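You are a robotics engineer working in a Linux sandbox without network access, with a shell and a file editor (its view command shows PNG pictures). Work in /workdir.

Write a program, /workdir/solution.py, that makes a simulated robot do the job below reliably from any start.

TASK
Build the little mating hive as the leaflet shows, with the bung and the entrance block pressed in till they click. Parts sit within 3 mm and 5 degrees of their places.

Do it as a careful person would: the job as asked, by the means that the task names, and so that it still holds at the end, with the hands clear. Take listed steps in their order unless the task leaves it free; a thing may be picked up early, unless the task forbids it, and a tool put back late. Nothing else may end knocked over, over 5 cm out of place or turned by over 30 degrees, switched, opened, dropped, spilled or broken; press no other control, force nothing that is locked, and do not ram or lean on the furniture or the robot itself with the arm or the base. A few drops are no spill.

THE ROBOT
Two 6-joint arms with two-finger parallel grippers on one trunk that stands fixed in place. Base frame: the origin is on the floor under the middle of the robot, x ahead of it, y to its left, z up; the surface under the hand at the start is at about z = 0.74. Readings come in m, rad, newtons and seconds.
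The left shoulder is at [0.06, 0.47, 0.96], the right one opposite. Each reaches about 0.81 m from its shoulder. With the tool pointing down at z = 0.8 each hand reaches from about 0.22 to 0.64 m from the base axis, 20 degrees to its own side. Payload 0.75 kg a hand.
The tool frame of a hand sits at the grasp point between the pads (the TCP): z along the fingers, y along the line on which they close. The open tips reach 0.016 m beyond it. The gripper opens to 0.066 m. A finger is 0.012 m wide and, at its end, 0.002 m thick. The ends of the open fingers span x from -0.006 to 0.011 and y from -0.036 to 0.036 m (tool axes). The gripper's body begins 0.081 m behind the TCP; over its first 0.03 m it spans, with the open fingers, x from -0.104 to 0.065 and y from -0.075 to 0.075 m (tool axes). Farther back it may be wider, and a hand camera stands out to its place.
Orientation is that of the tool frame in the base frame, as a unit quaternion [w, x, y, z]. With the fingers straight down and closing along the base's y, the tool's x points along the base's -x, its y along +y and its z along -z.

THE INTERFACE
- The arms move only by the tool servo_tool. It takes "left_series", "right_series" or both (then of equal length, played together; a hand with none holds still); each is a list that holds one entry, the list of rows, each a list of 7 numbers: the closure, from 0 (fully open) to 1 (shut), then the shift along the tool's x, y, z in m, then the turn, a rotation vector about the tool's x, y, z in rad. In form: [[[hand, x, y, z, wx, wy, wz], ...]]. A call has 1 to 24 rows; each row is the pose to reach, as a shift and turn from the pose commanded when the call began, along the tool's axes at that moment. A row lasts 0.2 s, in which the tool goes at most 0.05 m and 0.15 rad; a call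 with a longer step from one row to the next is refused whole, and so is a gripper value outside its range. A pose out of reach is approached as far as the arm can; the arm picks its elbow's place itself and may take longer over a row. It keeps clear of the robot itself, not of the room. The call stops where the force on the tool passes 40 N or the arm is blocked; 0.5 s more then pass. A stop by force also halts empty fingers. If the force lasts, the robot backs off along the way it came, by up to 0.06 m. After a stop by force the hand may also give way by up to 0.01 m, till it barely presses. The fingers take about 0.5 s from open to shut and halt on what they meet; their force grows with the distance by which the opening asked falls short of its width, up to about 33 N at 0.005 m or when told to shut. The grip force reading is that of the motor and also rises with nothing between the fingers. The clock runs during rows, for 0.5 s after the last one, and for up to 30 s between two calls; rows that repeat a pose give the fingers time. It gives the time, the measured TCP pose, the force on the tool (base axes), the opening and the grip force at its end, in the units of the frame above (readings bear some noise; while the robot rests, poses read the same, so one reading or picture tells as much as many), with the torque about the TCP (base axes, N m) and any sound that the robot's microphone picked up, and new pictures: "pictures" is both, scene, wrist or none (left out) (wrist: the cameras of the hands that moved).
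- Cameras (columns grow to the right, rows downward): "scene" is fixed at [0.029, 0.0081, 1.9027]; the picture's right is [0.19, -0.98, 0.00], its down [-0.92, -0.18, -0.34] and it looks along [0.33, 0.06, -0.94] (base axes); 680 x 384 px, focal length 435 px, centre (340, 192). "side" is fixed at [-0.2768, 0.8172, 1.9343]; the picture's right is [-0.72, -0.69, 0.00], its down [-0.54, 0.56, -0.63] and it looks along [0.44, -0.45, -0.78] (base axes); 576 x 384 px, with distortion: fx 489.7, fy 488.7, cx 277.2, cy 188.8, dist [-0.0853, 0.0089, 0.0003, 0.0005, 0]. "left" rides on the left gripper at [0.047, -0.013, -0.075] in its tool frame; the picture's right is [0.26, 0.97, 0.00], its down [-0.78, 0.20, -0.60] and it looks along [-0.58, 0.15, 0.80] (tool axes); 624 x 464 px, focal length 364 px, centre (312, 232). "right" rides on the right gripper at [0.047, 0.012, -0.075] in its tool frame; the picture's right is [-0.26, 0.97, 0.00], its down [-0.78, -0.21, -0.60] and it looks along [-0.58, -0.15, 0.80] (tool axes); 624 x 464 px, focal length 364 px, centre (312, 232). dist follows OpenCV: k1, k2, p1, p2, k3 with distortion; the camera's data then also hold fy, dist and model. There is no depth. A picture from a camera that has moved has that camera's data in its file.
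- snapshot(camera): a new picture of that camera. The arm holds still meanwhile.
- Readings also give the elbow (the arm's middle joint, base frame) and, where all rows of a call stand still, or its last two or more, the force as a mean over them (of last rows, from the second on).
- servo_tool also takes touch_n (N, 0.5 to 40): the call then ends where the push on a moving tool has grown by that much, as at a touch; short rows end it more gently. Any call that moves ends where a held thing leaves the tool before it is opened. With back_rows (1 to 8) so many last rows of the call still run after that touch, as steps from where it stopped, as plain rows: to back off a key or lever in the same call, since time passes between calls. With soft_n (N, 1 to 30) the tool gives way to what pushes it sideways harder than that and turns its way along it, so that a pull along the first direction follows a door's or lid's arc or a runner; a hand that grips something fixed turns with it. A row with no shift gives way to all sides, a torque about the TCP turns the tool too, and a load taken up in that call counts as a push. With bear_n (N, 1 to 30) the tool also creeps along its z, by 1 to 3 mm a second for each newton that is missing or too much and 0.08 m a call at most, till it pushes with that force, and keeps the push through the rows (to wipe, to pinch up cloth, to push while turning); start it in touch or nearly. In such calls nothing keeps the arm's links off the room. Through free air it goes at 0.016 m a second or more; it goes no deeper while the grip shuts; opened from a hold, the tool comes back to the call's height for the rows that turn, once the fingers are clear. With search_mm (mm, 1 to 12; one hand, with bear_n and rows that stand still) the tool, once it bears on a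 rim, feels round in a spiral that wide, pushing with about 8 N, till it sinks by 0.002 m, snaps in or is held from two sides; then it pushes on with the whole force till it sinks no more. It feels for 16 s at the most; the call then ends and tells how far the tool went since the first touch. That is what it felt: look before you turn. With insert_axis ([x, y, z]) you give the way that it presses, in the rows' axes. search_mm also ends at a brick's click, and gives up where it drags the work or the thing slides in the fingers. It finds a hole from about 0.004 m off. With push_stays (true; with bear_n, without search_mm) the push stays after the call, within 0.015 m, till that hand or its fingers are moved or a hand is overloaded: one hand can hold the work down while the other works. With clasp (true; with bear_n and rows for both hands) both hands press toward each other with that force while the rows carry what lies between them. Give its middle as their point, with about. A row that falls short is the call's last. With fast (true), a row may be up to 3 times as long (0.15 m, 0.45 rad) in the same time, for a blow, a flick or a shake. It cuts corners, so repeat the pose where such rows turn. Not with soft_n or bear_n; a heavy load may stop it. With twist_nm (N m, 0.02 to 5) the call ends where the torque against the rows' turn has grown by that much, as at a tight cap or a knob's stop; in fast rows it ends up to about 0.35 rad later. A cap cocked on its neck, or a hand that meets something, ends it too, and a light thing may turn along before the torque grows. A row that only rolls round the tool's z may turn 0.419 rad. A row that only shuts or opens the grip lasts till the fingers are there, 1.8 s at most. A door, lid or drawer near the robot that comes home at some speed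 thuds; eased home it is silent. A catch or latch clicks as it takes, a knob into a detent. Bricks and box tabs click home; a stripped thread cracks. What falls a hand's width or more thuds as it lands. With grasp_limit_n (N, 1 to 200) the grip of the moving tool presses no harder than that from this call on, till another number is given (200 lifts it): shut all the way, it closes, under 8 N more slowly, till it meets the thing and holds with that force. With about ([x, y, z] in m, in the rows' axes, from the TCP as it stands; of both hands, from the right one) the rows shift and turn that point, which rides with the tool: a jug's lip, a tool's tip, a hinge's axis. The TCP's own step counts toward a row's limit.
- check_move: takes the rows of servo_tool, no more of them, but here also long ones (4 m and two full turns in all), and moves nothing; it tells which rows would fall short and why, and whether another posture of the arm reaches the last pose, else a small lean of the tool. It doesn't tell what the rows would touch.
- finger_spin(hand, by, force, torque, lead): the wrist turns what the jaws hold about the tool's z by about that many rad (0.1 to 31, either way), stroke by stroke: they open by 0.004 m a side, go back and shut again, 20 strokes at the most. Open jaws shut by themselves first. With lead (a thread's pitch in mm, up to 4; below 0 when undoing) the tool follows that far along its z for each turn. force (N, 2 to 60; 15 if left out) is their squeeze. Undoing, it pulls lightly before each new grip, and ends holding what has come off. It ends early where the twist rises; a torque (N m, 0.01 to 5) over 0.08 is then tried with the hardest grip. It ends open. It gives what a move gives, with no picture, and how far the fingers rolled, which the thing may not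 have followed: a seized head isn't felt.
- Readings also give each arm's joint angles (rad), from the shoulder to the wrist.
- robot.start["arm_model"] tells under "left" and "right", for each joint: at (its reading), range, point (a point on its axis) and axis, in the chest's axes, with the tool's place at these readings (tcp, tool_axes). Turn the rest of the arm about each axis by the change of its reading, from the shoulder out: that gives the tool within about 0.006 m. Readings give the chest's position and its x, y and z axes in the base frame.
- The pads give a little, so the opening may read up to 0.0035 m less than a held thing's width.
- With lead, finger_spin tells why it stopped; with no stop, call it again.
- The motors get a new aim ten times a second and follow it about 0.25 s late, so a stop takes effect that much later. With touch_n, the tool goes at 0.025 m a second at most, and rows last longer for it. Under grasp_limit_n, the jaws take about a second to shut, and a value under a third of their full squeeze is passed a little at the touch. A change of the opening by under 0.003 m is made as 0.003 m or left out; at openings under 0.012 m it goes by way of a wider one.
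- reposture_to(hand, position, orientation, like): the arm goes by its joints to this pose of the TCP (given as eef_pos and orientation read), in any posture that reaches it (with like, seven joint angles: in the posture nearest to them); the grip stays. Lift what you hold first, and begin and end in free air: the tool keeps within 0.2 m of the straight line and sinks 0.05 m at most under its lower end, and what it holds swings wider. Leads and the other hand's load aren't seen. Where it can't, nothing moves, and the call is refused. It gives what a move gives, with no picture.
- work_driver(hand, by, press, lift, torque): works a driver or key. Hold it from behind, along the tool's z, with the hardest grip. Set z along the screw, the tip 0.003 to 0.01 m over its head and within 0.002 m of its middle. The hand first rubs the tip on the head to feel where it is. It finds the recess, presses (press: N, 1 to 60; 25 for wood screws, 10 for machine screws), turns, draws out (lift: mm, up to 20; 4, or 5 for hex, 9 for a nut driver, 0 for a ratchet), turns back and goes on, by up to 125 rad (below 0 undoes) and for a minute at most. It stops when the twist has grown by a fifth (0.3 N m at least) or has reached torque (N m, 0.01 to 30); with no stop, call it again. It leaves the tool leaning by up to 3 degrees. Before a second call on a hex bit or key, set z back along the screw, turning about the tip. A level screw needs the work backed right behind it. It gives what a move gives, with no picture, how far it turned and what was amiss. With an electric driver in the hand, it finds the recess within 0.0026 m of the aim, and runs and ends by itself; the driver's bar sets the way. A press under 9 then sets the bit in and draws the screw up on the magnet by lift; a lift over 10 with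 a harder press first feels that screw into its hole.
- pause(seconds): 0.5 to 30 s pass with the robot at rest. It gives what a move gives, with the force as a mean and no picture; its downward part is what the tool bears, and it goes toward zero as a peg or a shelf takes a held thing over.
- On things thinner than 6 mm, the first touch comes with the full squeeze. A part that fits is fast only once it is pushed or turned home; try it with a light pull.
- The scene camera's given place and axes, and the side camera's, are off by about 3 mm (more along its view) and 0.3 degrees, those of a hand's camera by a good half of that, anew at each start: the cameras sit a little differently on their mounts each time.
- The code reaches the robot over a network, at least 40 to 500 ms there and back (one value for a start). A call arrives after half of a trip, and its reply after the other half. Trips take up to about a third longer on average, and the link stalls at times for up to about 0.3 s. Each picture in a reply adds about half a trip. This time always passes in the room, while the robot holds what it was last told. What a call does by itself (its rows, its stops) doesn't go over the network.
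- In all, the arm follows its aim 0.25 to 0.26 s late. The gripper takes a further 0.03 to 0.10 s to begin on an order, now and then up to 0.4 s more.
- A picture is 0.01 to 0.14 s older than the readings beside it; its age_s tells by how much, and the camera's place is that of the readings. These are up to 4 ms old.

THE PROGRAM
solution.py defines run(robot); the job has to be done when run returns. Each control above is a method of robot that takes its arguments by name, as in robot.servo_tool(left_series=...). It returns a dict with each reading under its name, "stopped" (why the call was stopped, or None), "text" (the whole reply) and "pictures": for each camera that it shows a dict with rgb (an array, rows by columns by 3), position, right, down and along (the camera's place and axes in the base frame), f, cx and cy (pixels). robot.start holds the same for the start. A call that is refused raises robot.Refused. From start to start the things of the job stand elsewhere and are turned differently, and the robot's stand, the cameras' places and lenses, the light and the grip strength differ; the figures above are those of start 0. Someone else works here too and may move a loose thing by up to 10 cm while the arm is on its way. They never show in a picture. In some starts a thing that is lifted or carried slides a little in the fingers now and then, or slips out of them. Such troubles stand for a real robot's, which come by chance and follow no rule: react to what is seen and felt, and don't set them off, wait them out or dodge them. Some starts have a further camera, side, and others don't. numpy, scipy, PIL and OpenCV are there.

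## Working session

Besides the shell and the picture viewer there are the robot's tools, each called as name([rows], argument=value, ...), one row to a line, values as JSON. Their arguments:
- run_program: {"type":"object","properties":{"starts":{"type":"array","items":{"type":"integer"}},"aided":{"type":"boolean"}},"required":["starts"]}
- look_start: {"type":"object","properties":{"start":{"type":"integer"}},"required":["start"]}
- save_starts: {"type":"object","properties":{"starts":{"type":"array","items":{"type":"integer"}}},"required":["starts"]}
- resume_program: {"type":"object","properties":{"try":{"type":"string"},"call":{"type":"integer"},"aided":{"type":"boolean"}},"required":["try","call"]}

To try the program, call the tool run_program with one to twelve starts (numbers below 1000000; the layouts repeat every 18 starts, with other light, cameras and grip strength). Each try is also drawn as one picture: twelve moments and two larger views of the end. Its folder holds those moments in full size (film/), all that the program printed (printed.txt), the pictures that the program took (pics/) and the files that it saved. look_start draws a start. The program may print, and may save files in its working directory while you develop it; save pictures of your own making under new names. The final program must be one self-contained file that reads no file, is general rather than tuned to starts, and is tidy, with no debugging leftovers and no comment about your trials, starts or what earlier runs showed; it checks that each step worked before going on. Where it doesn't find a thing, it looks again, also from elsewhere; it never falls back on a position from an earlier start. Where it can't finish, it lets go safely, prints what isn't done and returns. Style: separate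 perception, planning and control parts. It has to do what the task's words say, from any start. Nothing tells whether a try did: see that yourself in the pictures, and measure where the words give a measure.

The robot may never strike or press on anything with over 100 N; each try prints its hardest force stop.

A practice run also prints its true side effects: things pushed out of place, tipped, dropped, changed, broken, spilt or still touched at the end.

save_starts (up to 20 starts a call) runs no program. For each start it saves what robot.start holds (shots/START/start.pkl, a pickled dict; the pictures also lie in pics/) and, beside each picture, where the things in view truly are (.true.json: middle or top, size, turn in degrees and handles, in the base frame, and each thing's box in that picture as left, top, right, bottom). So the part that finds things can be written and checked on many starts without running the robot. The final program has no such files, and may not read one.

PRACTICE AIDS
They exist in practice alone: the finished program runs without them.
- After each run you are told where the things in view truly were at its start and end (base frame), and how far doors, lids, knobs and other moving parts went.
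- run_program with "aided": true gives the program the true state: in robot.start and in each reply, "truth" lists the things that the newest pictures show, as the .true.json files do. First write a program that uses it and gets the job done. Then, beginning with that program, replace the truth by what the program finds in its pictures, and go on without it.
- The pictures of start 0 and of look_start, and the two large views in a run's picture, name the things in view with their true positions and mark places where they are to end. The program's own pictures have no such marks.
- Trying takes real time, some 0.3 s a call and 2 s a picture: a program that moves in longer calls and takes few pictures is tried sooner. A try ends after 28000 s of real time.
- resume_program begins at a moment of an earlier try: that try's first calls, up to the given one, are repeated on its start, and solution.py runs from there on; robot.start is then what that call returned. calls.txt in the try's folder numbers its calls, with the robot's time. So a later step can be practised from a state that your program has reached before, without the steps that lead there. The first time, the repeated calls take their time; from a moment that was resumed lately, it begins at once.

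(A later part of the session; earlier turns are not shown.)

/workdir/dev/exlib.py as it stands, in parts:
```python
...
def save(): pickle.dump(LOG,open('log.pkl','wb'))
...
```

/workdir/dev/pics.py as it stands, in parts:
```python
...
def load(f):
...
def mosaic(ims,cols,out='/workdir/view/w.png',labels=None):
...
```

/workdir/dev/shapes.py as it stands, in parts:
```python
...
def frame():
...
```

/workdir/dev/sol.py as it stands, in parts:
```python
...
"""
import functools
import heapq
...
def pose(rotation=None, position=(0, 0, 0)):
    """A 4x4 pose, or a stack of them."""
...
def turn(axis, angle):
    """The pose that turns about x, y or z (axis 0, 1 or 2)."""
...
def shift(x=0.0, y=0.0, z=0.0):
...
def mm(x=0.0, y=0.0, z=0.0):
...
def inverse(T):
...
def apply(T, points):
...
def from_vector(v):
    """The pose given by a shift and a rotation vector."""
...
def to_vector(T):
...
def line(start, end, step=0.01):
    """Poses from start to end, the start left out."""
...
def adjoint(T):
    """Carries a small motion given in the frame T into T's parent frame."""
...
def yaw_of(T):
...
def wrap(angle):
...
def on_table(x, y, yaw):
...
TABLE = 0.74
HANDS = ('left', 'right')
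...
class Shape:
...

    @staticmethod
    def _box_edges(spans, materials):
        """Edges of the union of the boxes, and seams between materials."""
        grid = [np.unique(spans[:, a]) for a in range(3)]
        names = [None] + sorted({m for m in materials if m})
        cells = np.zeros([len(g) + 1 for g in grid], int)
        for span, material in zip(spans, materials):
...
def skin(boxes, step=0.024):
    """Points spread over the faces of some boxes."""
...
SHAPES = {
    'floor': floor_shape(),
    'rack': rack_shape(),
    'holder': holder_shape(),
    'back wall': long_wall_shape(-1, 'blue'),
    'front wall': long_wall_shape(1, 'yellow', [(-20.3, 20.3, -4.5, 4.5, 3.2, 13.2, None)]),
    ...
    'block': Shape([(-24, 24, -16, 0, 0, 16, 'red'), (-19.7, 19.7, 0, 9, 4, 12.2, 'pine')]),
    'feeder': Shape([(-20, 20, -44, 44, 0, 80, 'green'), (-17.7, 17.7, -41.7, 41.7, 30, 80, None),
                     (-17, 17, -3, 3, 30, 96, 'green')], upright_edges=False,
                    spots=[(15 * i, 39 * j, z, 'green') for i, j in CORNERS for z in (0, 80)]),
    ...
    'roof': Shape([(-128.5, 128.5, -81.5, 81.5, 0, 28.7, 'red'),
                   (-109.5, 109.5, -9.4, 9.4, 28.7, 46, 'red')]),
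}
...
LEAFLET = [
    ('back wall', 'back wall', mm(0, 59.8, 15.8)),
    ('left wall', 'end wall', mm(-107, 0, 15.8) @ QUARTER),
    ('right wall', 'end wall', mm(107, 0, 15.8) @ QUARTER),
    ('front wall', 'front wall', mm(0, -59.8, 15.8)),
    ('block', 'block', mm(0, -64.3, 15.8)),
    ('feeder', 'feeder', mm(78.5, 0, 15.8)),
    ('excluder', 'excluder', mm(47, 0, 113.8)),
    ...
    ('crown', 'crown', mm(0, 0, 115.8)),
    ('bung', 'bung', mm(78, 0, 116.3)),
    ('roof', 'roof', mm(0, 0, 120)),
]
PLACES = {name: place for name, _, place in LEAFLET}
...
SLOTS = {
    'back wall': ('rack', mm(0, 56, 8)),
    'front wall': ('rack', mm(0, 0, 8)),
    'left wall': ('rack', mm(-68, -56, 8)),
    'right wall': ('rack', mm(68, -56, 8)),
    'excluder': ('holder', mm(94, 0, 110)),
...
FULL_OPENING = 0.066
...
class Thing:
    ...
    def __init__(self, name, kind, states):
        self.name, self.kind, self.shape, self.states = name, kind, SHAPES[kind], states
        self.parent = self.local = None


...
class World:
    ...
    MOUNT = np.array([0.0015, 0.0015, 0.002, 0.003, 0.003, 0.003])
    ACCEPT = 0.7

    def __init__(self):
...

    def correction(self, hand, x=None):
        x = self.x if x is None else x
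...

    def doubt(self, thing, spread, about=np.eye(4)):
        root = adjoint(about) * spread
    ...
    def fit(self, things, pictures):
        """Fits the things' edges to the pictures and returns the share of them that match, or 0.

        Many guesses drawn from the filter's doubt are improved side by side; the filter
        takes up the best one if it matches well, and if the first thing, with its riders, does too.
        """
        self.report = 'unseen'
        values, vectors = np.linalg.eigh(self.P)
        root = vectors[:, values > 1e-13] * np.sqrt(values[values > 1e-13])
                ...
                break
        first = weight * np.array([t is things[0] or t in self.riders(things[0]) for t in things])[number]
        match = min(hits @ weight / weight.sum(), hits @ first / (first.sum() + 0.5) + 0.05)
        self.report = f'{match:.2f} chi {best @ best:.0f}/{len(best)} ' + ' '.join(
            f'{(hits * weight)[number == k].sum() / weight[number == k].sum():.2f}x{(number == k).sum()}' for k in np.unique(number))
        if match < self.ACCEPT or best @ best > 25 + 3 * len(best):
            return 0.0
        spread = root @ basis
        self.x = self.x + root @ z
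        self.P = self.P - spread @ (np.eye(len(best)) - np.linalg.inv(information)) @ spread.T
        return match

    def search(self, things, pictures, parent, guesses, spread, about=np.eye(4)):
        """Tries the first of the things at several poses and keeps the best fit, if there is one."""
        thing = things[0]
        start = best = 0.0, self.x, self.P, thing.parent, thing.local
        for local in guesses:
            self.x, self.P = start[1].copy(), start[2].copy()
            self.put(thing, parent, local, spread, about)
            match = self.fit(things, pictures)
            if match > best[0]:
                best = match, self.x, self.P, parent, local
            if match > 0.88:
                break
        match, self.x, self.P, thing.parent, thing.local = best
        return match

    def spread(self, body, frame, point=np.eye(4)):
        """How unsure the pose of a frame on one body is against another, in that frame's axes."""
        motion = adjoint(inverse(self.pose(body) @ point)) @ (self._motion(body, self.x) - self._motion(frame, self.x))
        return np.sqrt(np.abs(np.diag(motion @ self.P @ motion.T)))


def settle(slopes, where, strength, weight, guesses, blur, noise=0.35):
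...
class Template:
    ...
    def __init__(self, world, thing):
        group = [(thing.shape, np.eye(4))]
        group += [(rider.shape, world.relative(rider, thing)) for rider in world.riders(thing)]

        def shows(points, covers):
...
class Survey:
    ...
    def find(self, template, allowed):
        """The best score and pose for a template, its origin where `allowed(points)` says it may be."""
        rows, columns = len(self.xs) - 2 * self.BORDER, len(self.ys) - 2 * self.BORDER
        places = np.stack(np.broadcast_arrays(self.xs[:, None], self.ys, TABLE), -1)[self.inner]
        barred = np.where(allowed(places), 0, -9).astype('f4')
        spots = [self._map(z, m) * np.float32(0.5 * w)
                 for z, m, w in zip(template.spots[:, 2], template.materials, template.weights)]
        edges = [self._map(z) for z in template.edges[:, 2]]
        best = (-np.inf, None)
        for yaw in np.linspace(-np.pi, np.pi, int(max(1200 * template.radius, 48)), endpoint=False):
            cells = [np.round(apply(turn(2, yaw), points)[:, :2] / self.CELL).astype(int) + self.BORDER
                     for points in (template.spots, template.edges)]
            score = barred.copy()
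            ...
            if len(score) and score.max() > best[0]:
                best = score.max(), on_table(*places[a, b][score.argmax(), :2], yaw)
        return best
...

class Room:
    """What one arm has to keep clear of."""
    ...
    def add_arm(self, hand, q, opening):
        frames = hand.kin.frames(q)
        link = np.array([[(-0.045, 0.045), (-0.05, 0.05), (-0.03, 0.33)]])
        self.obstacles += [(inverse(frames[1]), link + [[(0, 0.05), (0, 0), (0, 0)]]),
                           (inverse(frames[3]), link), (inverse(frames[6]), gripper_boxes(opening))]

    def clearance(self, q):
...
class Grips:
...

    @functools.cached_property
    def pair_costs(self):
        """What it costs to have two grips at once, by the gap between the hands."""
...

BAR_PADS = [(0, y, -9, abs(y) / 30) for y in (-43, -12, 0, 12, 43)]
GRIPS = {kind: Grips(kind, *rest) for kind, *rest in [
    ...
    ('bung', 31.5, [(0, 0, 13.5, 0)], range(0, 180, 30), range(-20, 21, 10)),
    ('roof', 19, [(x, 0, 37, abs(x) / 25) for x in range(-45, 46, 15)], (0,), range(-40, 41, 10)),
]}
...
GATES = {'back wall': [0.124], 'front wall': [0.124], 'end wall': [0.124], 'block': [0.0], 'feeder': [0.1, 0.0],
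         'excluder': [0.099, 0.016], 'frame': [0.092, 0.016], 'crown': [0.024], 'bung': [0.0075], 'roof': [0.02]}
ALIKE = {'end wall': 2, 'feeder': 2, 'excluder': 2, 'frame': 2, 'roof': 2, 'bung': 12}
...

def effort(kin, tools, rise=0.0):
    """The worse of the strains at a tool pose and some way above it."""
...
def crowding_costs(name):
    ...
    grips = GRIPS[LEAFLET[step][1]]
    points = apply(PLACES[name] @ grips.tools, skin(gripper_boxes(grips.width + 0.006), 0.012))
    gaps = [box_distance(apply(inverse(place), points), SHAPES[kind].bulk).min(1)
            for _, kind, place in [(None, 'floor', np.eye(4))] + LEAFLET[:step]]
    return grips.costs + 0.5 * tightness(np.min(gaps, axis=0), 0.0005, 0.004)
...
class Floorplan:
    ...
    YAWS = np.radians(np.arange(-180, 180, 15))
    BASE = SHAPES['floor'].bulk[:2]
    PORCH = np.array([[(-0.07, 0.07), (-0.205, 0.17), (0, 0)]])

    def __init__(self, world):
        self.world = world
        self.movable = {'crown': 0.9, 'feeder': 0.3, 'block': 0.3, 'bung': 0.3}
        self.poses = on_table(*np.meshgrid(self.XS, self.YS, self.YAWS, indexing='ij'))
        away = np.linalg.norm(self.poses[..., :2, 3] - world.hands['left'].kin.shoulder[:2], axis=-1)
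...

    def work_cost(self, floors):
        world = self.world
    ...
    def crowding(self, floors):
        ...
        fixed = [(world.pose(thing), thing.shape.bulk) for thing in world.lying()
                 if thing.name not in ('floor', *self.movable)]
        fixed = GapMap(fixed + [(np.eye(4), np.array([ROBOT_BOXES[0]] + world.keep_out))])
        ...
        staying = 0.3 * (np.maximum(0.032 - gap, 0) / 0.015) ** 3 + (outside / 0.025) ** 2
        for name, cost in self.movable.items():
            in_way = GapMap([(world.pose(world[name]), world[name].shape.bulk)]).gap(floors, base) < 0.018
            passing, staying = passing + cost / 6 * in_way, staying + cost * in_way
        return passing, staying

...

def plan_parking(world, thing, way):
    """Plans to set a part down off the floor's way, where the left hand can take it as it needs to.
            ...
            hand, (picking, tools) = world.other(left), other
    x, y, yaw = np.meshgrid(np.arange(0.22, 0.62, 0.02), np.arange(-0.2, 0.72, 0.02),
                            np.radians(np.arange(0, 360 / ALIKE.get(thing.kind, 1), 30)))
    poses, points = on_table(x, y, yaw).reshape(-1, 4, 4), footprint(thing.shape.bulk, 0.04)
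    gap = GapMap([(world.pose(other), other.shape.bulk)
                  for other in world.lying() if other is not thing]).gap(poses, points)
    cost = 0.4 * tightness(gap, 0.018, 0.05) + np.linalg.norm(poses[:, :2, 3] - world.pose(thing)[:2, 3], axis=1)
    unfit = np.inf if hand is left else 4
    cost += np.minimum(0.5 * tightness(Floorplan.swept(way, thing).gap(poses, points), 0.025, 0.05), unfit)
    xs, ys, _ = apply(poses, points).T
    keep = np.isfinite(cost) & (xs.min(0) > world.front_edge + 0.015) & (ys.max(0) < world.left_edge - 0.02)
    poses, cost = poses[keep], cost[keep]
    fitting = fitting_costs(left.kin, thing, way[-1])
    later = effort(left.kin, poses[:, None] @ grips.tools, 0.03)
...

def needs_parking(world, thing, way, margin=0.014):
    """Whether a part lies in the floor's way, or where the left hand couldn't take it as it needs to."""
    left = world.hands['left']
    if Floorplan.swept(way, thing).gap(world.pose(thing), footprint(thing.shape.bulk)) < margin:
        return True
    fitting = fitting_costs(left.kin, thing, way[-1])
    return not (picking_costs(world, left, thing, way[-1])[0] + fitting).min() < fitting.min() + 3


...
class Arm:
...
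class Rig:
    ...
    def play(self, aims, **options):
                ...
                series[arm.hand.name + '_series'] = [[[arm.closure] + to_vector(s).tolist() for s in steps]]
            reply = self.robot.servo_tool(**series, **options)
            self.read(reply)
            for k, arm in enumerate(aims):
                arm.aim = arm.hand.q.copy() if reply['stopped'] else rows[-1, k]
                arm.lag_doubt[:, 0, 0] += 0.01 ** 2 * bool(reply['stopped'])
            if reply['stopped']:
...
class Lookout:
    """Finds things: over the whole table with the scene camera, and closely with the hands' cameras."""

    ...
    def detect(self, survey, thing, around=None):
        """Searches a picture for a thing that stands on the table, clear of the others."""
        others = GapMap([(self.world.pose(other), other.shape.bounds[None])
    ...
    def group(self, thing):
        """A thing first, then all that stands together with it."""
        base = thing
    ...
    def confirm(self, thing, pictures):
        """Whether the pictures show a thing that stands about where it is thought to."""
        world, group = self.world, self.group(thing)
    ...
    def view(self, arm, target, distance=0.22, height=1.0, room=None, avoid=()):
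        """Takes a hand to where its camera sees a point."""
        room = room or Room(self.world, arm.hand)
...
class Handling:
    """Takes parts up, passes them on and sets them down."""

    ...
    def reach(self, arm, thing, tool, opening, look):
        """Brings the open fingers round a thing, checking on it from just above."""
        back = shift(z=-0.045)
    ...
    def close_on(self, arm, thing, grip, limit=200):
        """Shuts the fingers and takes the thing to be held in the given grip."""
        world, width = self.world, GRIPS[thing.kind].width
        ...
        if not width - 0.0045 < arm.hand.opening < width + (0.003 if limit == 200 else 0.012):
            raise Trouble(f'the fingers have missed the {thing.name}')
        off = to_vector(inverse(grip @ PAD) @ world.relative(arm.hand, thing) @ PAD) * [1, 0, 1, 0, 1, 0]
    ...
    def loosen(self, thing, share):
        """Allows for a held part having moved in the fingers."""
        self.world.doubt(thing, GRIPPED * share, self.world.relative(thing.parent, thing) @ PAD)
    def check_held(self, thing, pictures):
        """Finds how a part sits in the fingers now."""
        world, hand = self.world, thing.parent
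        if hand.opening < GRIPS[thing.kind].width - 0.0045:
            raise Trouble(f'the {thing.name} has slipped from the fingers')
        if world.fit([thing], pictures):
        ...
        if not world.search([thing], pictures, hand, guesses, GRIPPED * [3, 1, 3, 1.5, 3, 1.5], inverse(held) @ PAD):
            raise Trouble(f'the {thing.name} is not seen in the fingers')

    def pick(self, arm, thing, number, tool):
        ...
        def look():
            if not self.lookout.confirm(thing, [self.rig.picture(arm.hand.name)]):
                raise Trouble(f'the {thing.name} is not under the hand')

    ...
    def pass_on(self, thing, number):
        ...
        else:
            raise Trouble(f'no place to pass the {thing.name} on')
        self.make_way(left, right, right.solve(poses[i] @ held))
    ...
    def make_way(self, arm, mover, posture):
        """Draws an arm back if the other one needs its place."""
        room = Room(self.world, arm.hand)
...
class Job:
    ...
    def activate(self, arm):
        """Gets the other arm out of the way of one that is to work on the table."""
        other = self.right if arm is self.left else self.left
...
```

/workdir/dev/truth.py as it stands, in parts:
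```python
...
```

View /workdir/view/w.png

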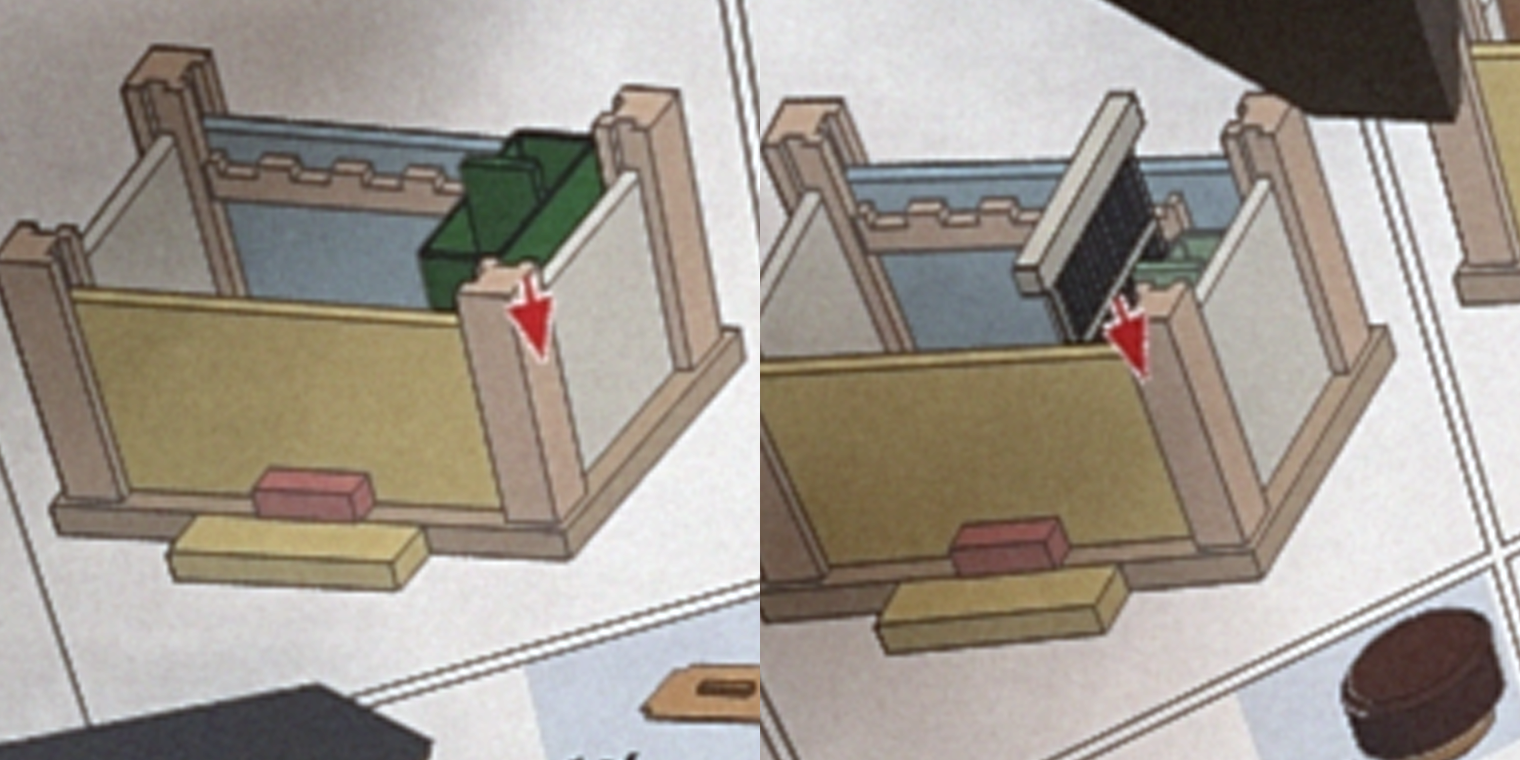

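```bash
cd /workdir/dev && python - <<'E'
from pics import *
from scipy.optimize import least_squares
import itertools
P=[((-125,-78,0),(56,533)),((-125,-78,15.8),(52,503)),((125,-78,0),(571,560)),((125,-78,15.8),(566,530)),((125,78,15.8),(739,326)),((125,78,0),(745,355)),
((120.1,72.9,140),(679,90)),((-120.1,72.9,140),(152,46)),((-94,72.9,140),(208,49)),((94,72.9,140),(622,86)),((94,-72.9,140),(458,290)),((-94,-72.9,140),(51,262)),((55,-108,0),(399,590)),((-55,-108,0),(172,580))]
X=np.array([p[0] for p in P],float);U=np.array([p[1] for p in P],float)
A=np.c_[X,np.ones(len(X))];M=np.linalg.lstsq(A,U,rcond=None)[0]
def pr(p,X): A=np.c_[X,np.ones(len(X))]; return A@p[:8].reshape(4,2)/(1+X@p[8:]/1e4)[:,None]
r=least_squares(lambda p:(pr(p,X)-U).ravel(),np.r_[M.ravel(),0,0,0]);print(np.round(r.fun.reshape(-1,2),1).tolist())
F=np.array([(-20,44,95.8),(20,44,95.8),(-20,-44,95.8)]);V=np.array([(515,130),(595,135),(419,253)])
s=least_squares(lambda v:(pr(r.x,F+[v[0],0,v[1]])-V).ravel(),[78,40]);print(s.x,s.fun)
im=load('/workdir/runs/004_start12/pics/007_left.png')['rgb'];size=760;k=4;cx,cy,rr=335,190,95
o=cv2.warpAffine(im,np.array([[k,0,-(cx-rr)*k+1.5],[0,k,-(cy-rr)*k+1.5]]),(size,size),flags=cv2.INTER_CUBIC).astype('f4')
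o=np.clip((o/np.percentile(o,95,axis=(0,1)))**0.7*235,0,255).astype('u1');o=np.ascontiguousarray(np.rot90(o,-1));o=cv2.resize(o,None,fx=2,fy=2,interpolation=cv2.INTER_CUBIC)
def poly(pts,c):
    u=pr(r.x,np.array(pts,float))*2+.5
    for a,b in zip(u,np.roll(u,-1,0)):
        for t in np.linspace(0,1,12): cv2.circle(o,tuple(((a+(b-a)*t)*16).astype(int)),24,c,-1,cv2.LINE_AA,4)
x,l=s.x
poly([(x-20,44,95.8+l),(x+20,44,95.8+l),(x+20,-44,95.8+l),(x-20,-44,95.8+l)],(255,255,0))
poly([(x-17,-3,111.8+l),(x+17,-3,111.8+l),(x+17,3,111.8+l),(x-17,3,111.8+l)],(255,0,255))
for sx in(-1,1): poly([(sx*102.5,47,115.8),(sx*111.5,47,115.8),(sx*111.5,-47,115.8),(sx*102.5,-47,115.8)],(0,255,255))
Image.fromarray(o[100:800,700:1500]).save('/workdir/view/w.png')
E
```

```text
[[1.0, -0.6], [-3.6, 0.3], [0.9, -0.9], [-0.2, 1.2], [-0.0, 0.3], [-0.6, 1.0], [-0.8, -0.8], [-0.9, -0.6], [2.1, 1.3], [0.6, -1.4], [-1.0, 0.6], [0.3, 0.7], [0.5, 0.0], [1.7, -1.1]]
[78.170739   39.91599925] [-0.77279561 -1.14473272  4.67291842  0.66460791 -3.89099923  0.61485202]
```

View /workdir/view/w.png

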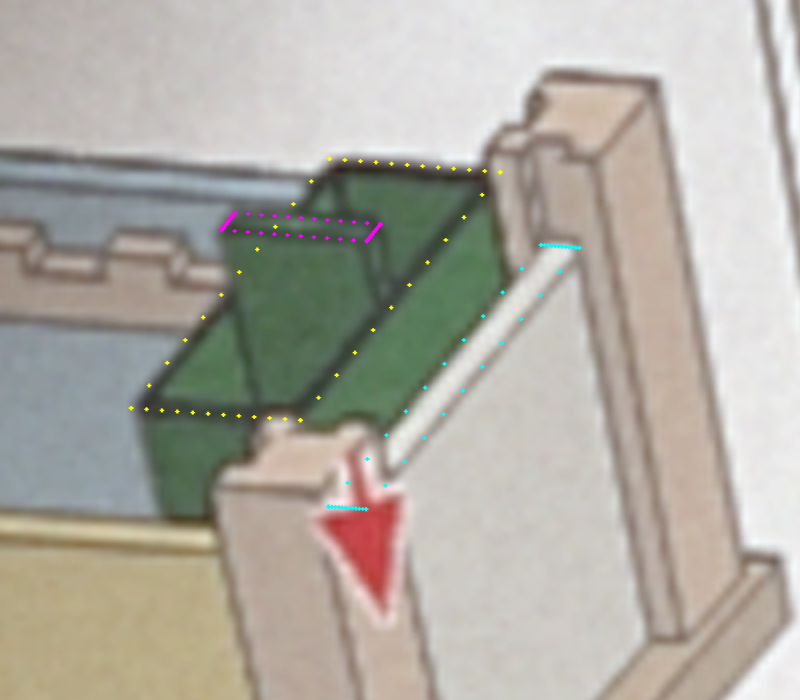

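```bash
cd /workdir
cd dev; cat lay.py; cat plan_test.py; cat > lf.py <<'E'
from viz import *
import json
ims=[]
fs=[f'/workdir/shots/{s}/pics/000_scene.png' for s in list(range(18))+[22,25,40,43]]
for f in fs:
    p=Picture(load(f)); s=Survey(p,p.given)
    colours,seen=s._layer(0.0); t=tones(colours)-tones(s.table)
    white=tones((s.table+10)*COLOURS['white']-10)-tones(s.table)
    pale=(t@white/(white@white)>0.6)&(t[...,0]>0.1)&seen
    m=cv2.morphologyEx(pale.astype('u1'),cv2.MORPH_CLOSE,np.ones((7,7)))
    m=cv2.morphologyEx(m,cv2.MORPH_OPEN,np.ones((15,15)))
    n,lab,st,_=cv2.connectedComponentsWithStats(m)
    im=np.clip(colours,0,255).astype('u1');out=[]
    for j,i,w,h,a in st[1:]:
        cv2.rectangle(im,(j,i),(j+w,i+h),(0,255,255),2); out.append((round(s.xs[i],3),round(s.ys[j],2),round(s.ys[j+w-1],2),int(a)))
    tr=json.load(open(f[:-4]+'.true.json'))
    print(f.split('/')[3],[tuple(map(float,o)) for o in out],[(t['centre'],t['size'],t['yaw']) for t in tr if 'leaflet' in t['name']],[t['centre'][:2] for t in tr if 'floor' in t['name']])
    ims.append(cv2.resize(im[::-1,::-1].copy(),None,fx=.6,fy=.6,interpolation=cv2.INTER_AREA))
mosaic(ims,6)
E
python lf.py
```

```text
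from viz import *
from truth import truth
def true_poses(T):
    """truth list -> dict name: pose (own frames)"""
    o={}
    g=lambda n:[t for t in T if t['name']==n]
    P=lambda t:on_table(t['centre'][0],t['centre'][1],np.radians(t['yaw']))
    for t in g('hive floor'):o['floor']=P(t)@mm(0,15)
    for t in g('comb holder'):o['holder']=P(t)
    for t in g('green feeder'):o['feeder']=P(t)
    for t in g('crown board'):o['crown']=P(t)
    for t in g('red hive roof'):o['roof']=P(t)
    for t in g('feed hole bung'):o['bung']=P(t)
    for t in g('red entrance block'):o['block']=P(t)@mm(0,3.5)
    for t in g('yellow front wall'):o['rack']=P(t)@mm(0,-4)
    return o
def scenes():
    for s in range(9): yield f'p{s}',load(sorted(glob.glob(rundir(10,s)+'/pics/*scene.png'))[-1]),true_poses(truth(s))
    for s in list(range(18))+[22,25,40,43]: yield f's{s}',load(f'/workdir/shots/{s}/pics/000_scene.png'),true_poses(truth(s%18))
import sys,time;sys.path.insert(0,'/workdir/dev')
from lay import *
import sol
def mk(s):
    T=true_poses(truth(s));w=World();st=pickle.load(open(f'/workdir/shots/{s}/start.pkl','rb'))
    class R: start=st
    rig=Rig(R,w)
    for h in w.hands.values():h.q=PARKED.copy()
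    for k,v in T.items():w.put(w[k],None,v,LYING)
    for m,(par,at) in SLOTS.items():w.put(w[m],w[par],at,LYING)
    P=np.concatenate([apply(w.pose(t),footprint(t.shape.bulk)) for t in w.lying()])
    p=Picture(load(sorted(glob.glob(rundir(10,s)+'/pics/*scene.png'))[-1]) if s<9 else st['pictures']['scene']);w.front_edge,w.left_edge=Survey(p,p.given).table_edges(P[:,0].min(),P[:,1].max());print('[%.2f %.2f > %.2f %.2f]'%(P[:,0].min(),P[:,1].max(),w.front_edge,w.left_edge),end=' ')
    x,y=T['floor'][:2,3];w.keep_out=[np.array([(x+.175,1.2),(y-.25,y+.25),(0,1.15)])]
    return w
def topview(w,extra=(),S=.45):
    im=np.full((int(620*S),int(1200*S),3),255,'u1');px=lambda p:(int((750-p[1]*1e3)*S),int((780-p[0]*1e3)*S))
    for t,at,c in [(t,w.pose(t),(0,0,0)) for t in w.known()]+list(extra):
        for b in t.shape.bulk: cv2.polylines(im,[np.array([px(p) for p in apply(at,[(b[0,i],b[1,j],0) for i,j in((0,0),(0,1),(1,1),(1,0))])])],True,c,1)
    return im
def plan_pick(w,h,t,c):
    p,T=picking_costs(w,h,t);k=(p+c).argmin();return (p+c)[k],k,T[k]
if __name__=='__main__':
  ims=[];F=None
  for s in map(int,sys.argv[1:] or range(18)):
    t0=time.time();w=mk(s);ex=[(t,w.pose(t),(255,170,170)) for t in w.lying()];L,Rr=w.hands['left'],w.hands['right'];log=[]
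    if F is None:F=Floorplan(w)
    F.world=w;F.movable={'crown': 0.9, 'feeder': 0.3, 'block': 0.3, 'bung': 0.3}
    try:
      for it in range(12):
        way,gain=F.plan()
        for n in list(F.movable):
            t=w[n]
            if needs_parking(w,t,way):
                try: h,g,tool,at=plan_parking(w,t,way);t.local=at;log.append(h.name[0]+':'+n)
                except Trouble: del F.movable[n];log.append('fix:'+n)
                break
        else:
            if gain<.4:break
            g,ps=plan_stroke(w,way);w['floor'].local=ps[-1];log.append('drag%d'%len(ps));ex.append((w['floor'],ps[-1],(150,150,255)))
      fl=w.pose(w['floor']);log.append('st %.2f %.2f %.0f w%.1f c%.1f |'%(*fl[:2,3],np.degrees(yaw_of(fl)),F.work_cost(fl),F.crowding(fl)[1]))
      for n,k,pl in LEAFLET:
        t=w[n];fit=fitting_costs(L.kin,t,fl)
        if k in('excluder','frame','roof'):
            C,Ps=meeting_costs(w,t,slice(None));c,i,tool=plan_pick(w,Rr,t,C.min((1,2))+GRIPS[k].costs*(.5 if k=='roof' else 0));j=C[i].min(1).argmin();g=GRIPS[k].tools[j]
            ln=lambda g:'%.0f/%.0f'%(np.degrees(np.arccos(-g[2,2])),1e3*np.abs((g@PAD)[:2,3]).max())
            if n in('roof',) or c>2:log.append('%s %.1f R%s L%s'%(n[:2],c,ln(tool),ln(g)))
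        else:
            c,j,tool=plan_pick(w,L,t,fit);j=j or 0;tool=GRIPS[k].tools[0] if tool is None else tool;tl=np.degrees(to_vector(inverse(GRIPS[k].tools[j])@tool)[3]);c>1.2 and log.append('%s %.1f%s'%(n[:2],c,' t%.0f'%tl if abs(tl)>1 else ''))
        w.put(t,w['floor'],pl,LYING)
    except (Trouble,IndexError) as e: log.append(repr(e))
    print(s,*log,'%.0fs'%(time.time()-t0));ims.append(topview(w,ex))
  mosaic(ims,3)Traceback (most recent call last):
  File "/workdir/dev/lf.py", line 17, in <module>
    print(f.split('/')[3],[tuple(map(float,o)) for o in out],[(t['centre'],t['size'],t['yaw']) for t in tr if 'leaflet' in t['name']],[t['centre'][:2] for t in tr if 'floor' in t['name']])
                                                                                                                           ~^^^^^^^^
TypeError: string indices must be integers, not 'str'
```

View /workdir/view/w.png

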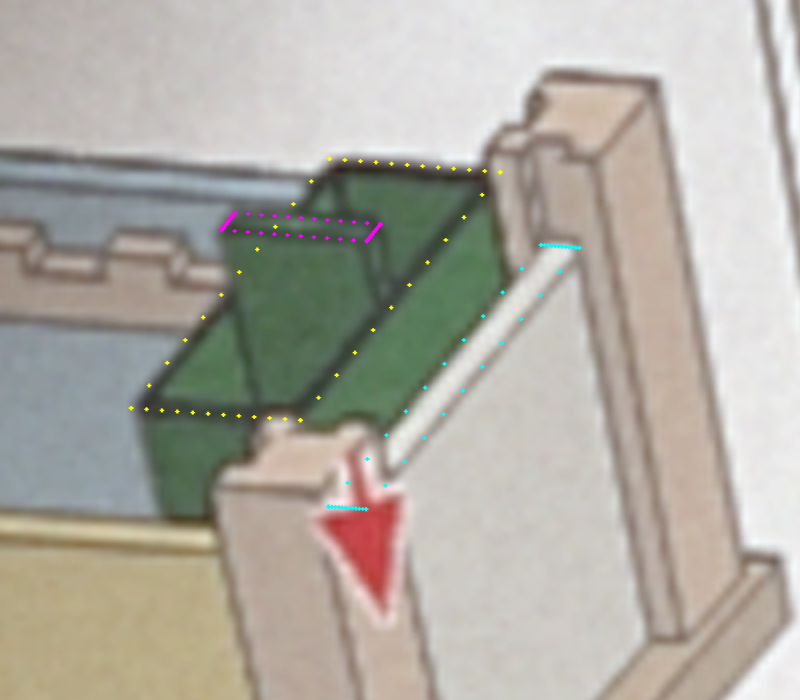

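```bash
cd /workdir/dev && sed -i "s/    tr=json.load(open(f\[:-4\]+'.true.json'))/    tr=json.load(open(f[:-4]+'.true.json'));tr=tr['things'] if isinstance(tr,dict) else tr/" lf.py && python lf.py
```

```text
0 [(0.782, 0.12, 0.35, 1818.0)] [] [[0.555, 0.15]]
1 [(0.725, 0.12, 0.23, 646.0), (0.8, -0.18, 0.29, 3350.0)] [] [[0.479, 0.13]]
2 [(0.821, 0.1, 0.21, 623.0)] [] [[0.571, 0.094]]
3 [(0.554, 0.4, 0.47, 372.0), (0.569, 0.55, 0.6, 270.0), (0.797, 0.03, 0.26, 1486.0), (0.869, -0.2, -0.08, 454.0), (0.878, -0.06, -0.0, 190.0), (0.884, 0.03, 0.07, 128.0)] [] [[0.539, 0.174]]
4 [(0.86, 0.19, 0.42, 1044.0)] [] [[0.612, 0.131]]
5 [(0.824, 0.1, 0.2, 559.0)] [] [[0.56, 0.027]]
6 [(0.818, 0.13, 0.23, 525.0)] [] [[0.58, 0.114]]
7 [(0.818, 0.13, 0.23, 575.0)] [] [[0.525, 0.044]]
8 [(0.779, 0.09, 0.2, 667.0), (0.875, -0.08, 0.25, 1056.0), (0.884, -0.16, -0.11, 136.0)] [] [[0.548, 0.042]]
9 [(0.809, 0.03, 0.13, 559.0)] [] [[0.581, 0.036]]
10 [(0.749, 0.09, 0.2, 618.0), (0.833, -0.21, 0.27, 3599.0)] [] [[0.534, 0.01]]
11 [(0.698, 0.05, 0.21, 919.0), (0.716, -0.03, 0.02, 225.0), (0.791, -0.24, 0.23, 3650.0)] [] [[0.497, 0.069]]
12 [(0.227, 0.48, 0.53, 433.0), (0.707, 0.18, 0.27, 480.0), (0.791, -0.15, 0.34, 3151.0)] [] [[0.487, 0.097]]
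13 [] [] [[0.584, 0.067]]
14 [(0.803, -0.06, 0.36, 1979.0), (0.809, -0.09, -0.03, 316.0)] [] [[0.502, 0.212]]
15 [(0.752, 0.17, 0.29, 703.0), (0.842, -0.12, 0.36, 3322.0)] [] [[0.513, 0.021]]
16 [(0.752, 0.06, 0.18, 722.0), (0.845, -0.23, 0.24, 3143.0)] [] [[0.524, 0.05]]
17 [(0.743, 0.15, 0.27, 684.0), (0.755, 0.08, 0.12, 240.0), (0.824, -0.13, 0.34, 3329.0)] [] [[0.482, 0.053]]
22 [(0.86, 0.18, 0.42, 1112.0)] [] [[0.612, 0.131]]
25 [(0.824, 0.12, 0.23, 637.0)] [] [[0.525, 0.044]]
40 [(0.863, 0.19, 0.42, 1036.0)] [] [[0.612, 0.131]]
43 [(0.812, 0.1, 0.21, 740.0)] [] [[0.525, 0.044]]
```

```bash
cd /workdir && cp -r dev/src dev/src_v1 && rm dev/src/60_job.py && cat > dev/src/60_lookout.py <<'E'
# ============================================================ the job

# How far a pose may be off: along x, y, z in metres and about them in radians.
LYING = np.array([0.005, 0.005, 0.0002, 0.001, 0.001, 0.04])
NUDGED = np.array([0.0006, 0.0006, 0, 0, 0, 0.004])
SLOTTED = np.array([0.001, 0.001, 0.0002, 0.008, 0.008, 0.005])
GRIPPED = np.array([0.0012, 0.0004, 0.0015, 0.015, 0.025, 0.015])
SEATED = np.array([0.0007, 0.0007, 0.0004, 0.006, 0.006, 0.008])
ASKEW = np.array([0.003, 0.003, 0.003, 0.05, 0.05, 0.04])


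class Lookout:
    """Finds things: over the whole table with the scene camera, and closely with the hands' cameras."""

    ORDER = ('roof', 'rack', 'holder', 'floor', 'crown', 'feeder', 'block', 'bung')
    LIKELY, SURE = 0.3, 0.47

    def __init__(self, rig):
        self.rig, self.world = rig, rig.world

    def park(self):
        for arm in self.rig.arms.values():
            if np.abs(arm.q - PARKED).max() > 0.2:
                arm.travel(PARKED)

    def survey(self, camera='scene'):
        picture = self.rig.picture(camera)
        return Survey(picture, self.world.camera(picture))

    def detect(self, survey, thing, around=None):
        """Searches a picture for a thing that stands on the table, clear of the others."""
        others = GapMap([(self.world.pose(other), other.shape.bounds[None])
                         for other in self.world.lying() if other is not thing])

        def allowed(points):
            near = around is None or np.linalg.norm(points[..., :2] - around[:2, 3], axis=-1) < 0.14
            return near & (others.gap(np.eye(4), points[..., None, :]) > 0.008)

        return survey.find(Template(self.world, thing), allowed)

    def first_survey(self):
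        world, unsure = self.world, []
        world.keep_out = [np.array([(0.2, 1), (-1, 1), (0, 0.9)])]
        self.park()
        survey = self.survey()
        for thing in world.known():
            world.forget(thing)
        for name in self.ORDER:
            thing = world[name]
            for part, (stand, slot) in SLOTS.items():
                if stand == name:
                    world.put(world[part], thing, slot, SLOTTED)
            world.put(thing, None, np.eye(4), LYING)
            score, thing.local = self.detect(survey, thing)
            unsure += [thing] * bool(score < self.SURE)
        points = np.concatenate([apply(world.pose(thing), thing.shape.skin) for thing in world.lying()])
        world.front_edge, world.left_edge = survey.table_edges(points[:, 0].min(), points[:, 1].max())
        x, y = world.pose(world['floor'])[:2, 3]
        world.keep_out = [np.array([(x + 0.175, 1.2), (y - 0.22, y + 0.22), (0, 1.1)])]
        for thing in unsure:
            if not self.sight(thing):
                self.hunt(thing)

    def in_sight(self, thing, eye):
        """Whether the arms leave most of a thing open to view."""
        points = apply(self.world.pose(thing), thing.shape.skin)
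        hidden = np.zeros(len(points), bool)
        for hand in self.world.hands.values():
            room = arm_boxes(hand, self.world.joints(hand), hand.opening)
            room += [(inverse(self.world.pose(held)), held.shape.bulk) for held in self.world.riders(hand)]
            for back, boxes in room:
                start = apply(back, [eye])[0]
                hidden |= crosses_boxes(start, apply(back, points) - start, boxes + [-0.01, 0.01])
        return hidden.mean() < 0.15

    def glance(self):
        """Follows up the things that the scene camera shows to have been moved."""
        world, survey = self.world, self.survey()
        for thing in world.lying():
            if self.in_sight(thing, survey.camera[:3, 3]):
                here = world.pose(thing)
                score, at = self.detect(survey, thing, here)
                swing = abs(np.sin(yaw_of(at) - yaw_of(here))) * thing.shape.bounds[0, 1] * (thing.kind != 'bung')
                if score > self.SURE and np.linalg.norm((at - here)[:2, 3]) + swing > 0.025:
                    world.put(thing, None, at, LYING)

    def group(self, thing):
        """A thing first, then all that stands together with it."""
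        base = self.world.base(thing)
        return [thing] + [other for other in [base] + self.world.riders(base) if other is not thing]

    def confirm(self, thing, pictures):
        """Whether the pictures show a thing that stands about where it is thought to."""
        world, group, base = self.world, self.group(thing), self.world.base(thing)
        if world.fit(group, pictures):
            return True
        if base is not thing:
            return self.confirm(base, pictures) and bool(
                world.fit(group, pictures)
                or world.search(group, pictures, base, [world.relative(thing, base)], ASKEW))
        if world.search(group, pictures, None, self.either_way(thing, world.pose(thing)), 1.5 * LYING):
            return True
        score, at = self.detect(Survey(pictures[0], world.camera(pictures[0])), thing, world.pose(thing))
        return score > self.LIKELY and bool(world.search(group, pictures, None, self.either_way(thing, at), LYING))

    @staticmethod
    def either_way(thing, at):
        """A pose, and the same turned round if the thing then looks much the same from afar."""
        middle = shift(*thing.shape.bounds.mean(1))
        turns = [0, np.pi] if thing.kind in ('block', 'crown') else [0]
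        return at @ middle @ turn(2, np.array(turns)) @ inverse(middle)

    def view(self, arm, target, distance=0.22, height=1.0, room=None, avoid=()):
        """Takes a hand to where its camera sees a point."""
        room = room or Room(self.world, arm.hand)
        if not self.world.riders(arm.hand):
            arm.prepare(FULL_OPENING)
        arm.travel(plan_view(arm.hand, room, target, distance, height, arm.q, avoid))

    def clear_for(self, arm):
        """Gets the other arm out of the way of one that is to work on the table."""
        other = self.rig.arms[self.world.other(arm.hand).name]
        if other.pose[1, 3] * other.kin.sign > -0.2:
            other.travel(READY)

    def sight(self, thing, arm=None):
        """Looks at a thing with a hand's camera, from several places if need be. Tells whether it is there."""
        world, tried = self.world, []
        if arm is None:
            free = [arm for arm in self.rig.arms.values() if not world.riders(arm.hand)]
            arm = min(free, key=lambda arm: np.linalg.norm(arm.kin.shoulder - world.pose(thing)[:3, 3]))
            self.clear_for(arm)
        for _ in range(3):
            target = apply(world.pose(thing), thing.shape.bounds.mean(1)[None])[0]
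            self.view(arm, target, 0.2 + 0.3 * np.ptp(thing.shape.bounds[0]), avoid=tried)
            pictures = [self.rig.picture(arm.hand.name)]
            if self.confirm(thing, pictures):
                guesses = self.either_way(thing, world.pose(thing))
                if thing.parent is None and len(guesses) > 1:
                    world.search([thing], pictures, None, guesses, 0.3 * LYING)
                return True
            tried.append(arm.q)
        return False

    def locate(self, thing, arm=None):
        """Makes sure of a thing's place; if it has gone from there, searches for it."""
        if not self.sight(thing, arm):
            base = self.world.base(thing)
            if base is thing or not self.sight(base, arm):
                self.hunt(base)
            else:
                self.world.forget(thing)
            raise Trouble(f'the {thing.name} was not where it had been')

    def hunt(self, thing):
        """Searches the whole table for a thing: with the scene camera, then with the hands' cameras."""
        world, last = self.world, self.world.pose(thing)
        self.park()
        spots = sorted(([0.42, y, TABLE] for y in (-0.3, -0.05, 0.2, 0.48)), key=lambda p: abs(p[1] - last[1, 3]))
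        for spot in [None] + spots:
            camera = 'scene'
            if spot:
                camera = 'left' if spot[1] > 0 else 'right'
                self.clear_for(self.rig.arms[camera])
                self.view(self.rig.arms[camera], spot, 0.36, 1.3)
            survey = self.survey(camera)
            for around in (last, None):
                score, at = self.detect(survey, thing, around)
                if score > self.LIKELY:
                    world.put(thing, None, at, LYING)
                    if self.sight(thing):
                        return
        world.put(thing, None, last, LYING)
        raise Trouble(f'the {thing.name} cannot be found')

    def find_fallen(self, thing):
        """Looks for a part that has got away: in the stand or hive that it was over, then on the table."""
        world, last = self.world, thing.last_seen
        seats = [('floor', PLACES[thing.name])] + [SLOTS[name] for name in SLOTS if name == thing.name]
        for name, seat in seats:
            over = inverse(world.pose(world[name])) @ last
            if np.linalg.norm((over - seat)[:2, 3]) < 0.04:
                world.put(thing, world[name], shift(*over[:2, 3], seat[2, 3]) @ turn(2, yaw_of(over)), ASKEW)
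                if self.sight(thing):
                    return
        world.put(thing, None, on_table(*last[:2, 3], yaw_of(last)) @ shift(z=-thing.shape.bounds[2, 0]), LYING)
        try:
            self.hunt(thing)
        except Trouble:
            world.forget(thing)
            thing.last_seen = last
            raise


E
cat > dev/src/62_handling.py <<'E'
class Handling:
    """Takes parts up, passes them on and sets them down."""

    def __init__(self, rig, lookout):
        self.rig, self.world, self.lookout = rig, rig.world, lookout

    def reach(self, arm, thing, tool, opening, look):
        """Brings the open fingers round a thing, checking on it from just above."""
        back = shift(z=-0.045)
        arm.prepare(opening)
        arm.travel(arm.solve(self.world.pose(thing) @ tool @ back))
        for _ in range(3):
            look()
            off = np.linalg.norm(arm.error(self.world.pose(thing) @ tool @ back)[:3])
            if off > 0.03:
                raise Trouble(f'the {thing.name} has moved')
            if off < 0.005:
                break
            arm.straight(self.world.pose(thing) @ tool @ back)
        goal = self.world.pose(thing) @ tool
        arm.straight(goal @ shift(z=-0.03), 0.01)
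        arm.settle(goal @ shift(z=-0.03), 0.0015, tries=2)
        arm.straight(goal, 0.01)
        arm.settle(goal, 0.0015, tries=2)

    def reach_down(self, arm, thing, tool):
        """Reaches for a thing that stands on the table or on another."""
        def look():
            if not self.lookout.confirm(thing, [self.rig.picture(arm.hand.name)]):
                raise Trouble(f'the {thing.name} is not under the hand')

        self.reach(arm, thing, tool, GRIPS[thing.kind].opening, look)

    @staticmethod
    def shut_on(arm, thing, limit=200):
        width = GRIPS[thing.kind].width
        arm.grip(0, grasp_limit_n=limit)
        if not width - 0.0045 < arm.hand.opening < width + (0.003 if limit == 200 else 0.012):
            raise Trouble(f'the fingers have missed the {thing.name}')

    def take_hold(self, arm, thing, grip, limit=200):
        """Shuts the fingers and takes the thing to be held in the given grip."""
        self.shut_on(arm, thing, limit)
        off = to_vector(inverse(grip @ PAD) @ self.world.relative(arm.hand, thing) @ PAD) * [1, 0, 1, 0, 1, 0]
        pad = grip @ PAD @ from_vector(off)
        self.world.put(thing, arm.hand, PAD @ inverse(pad), GRIPPED * (1 if limit == 200 else 2), pad)

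    def loosen(self, thing, share):
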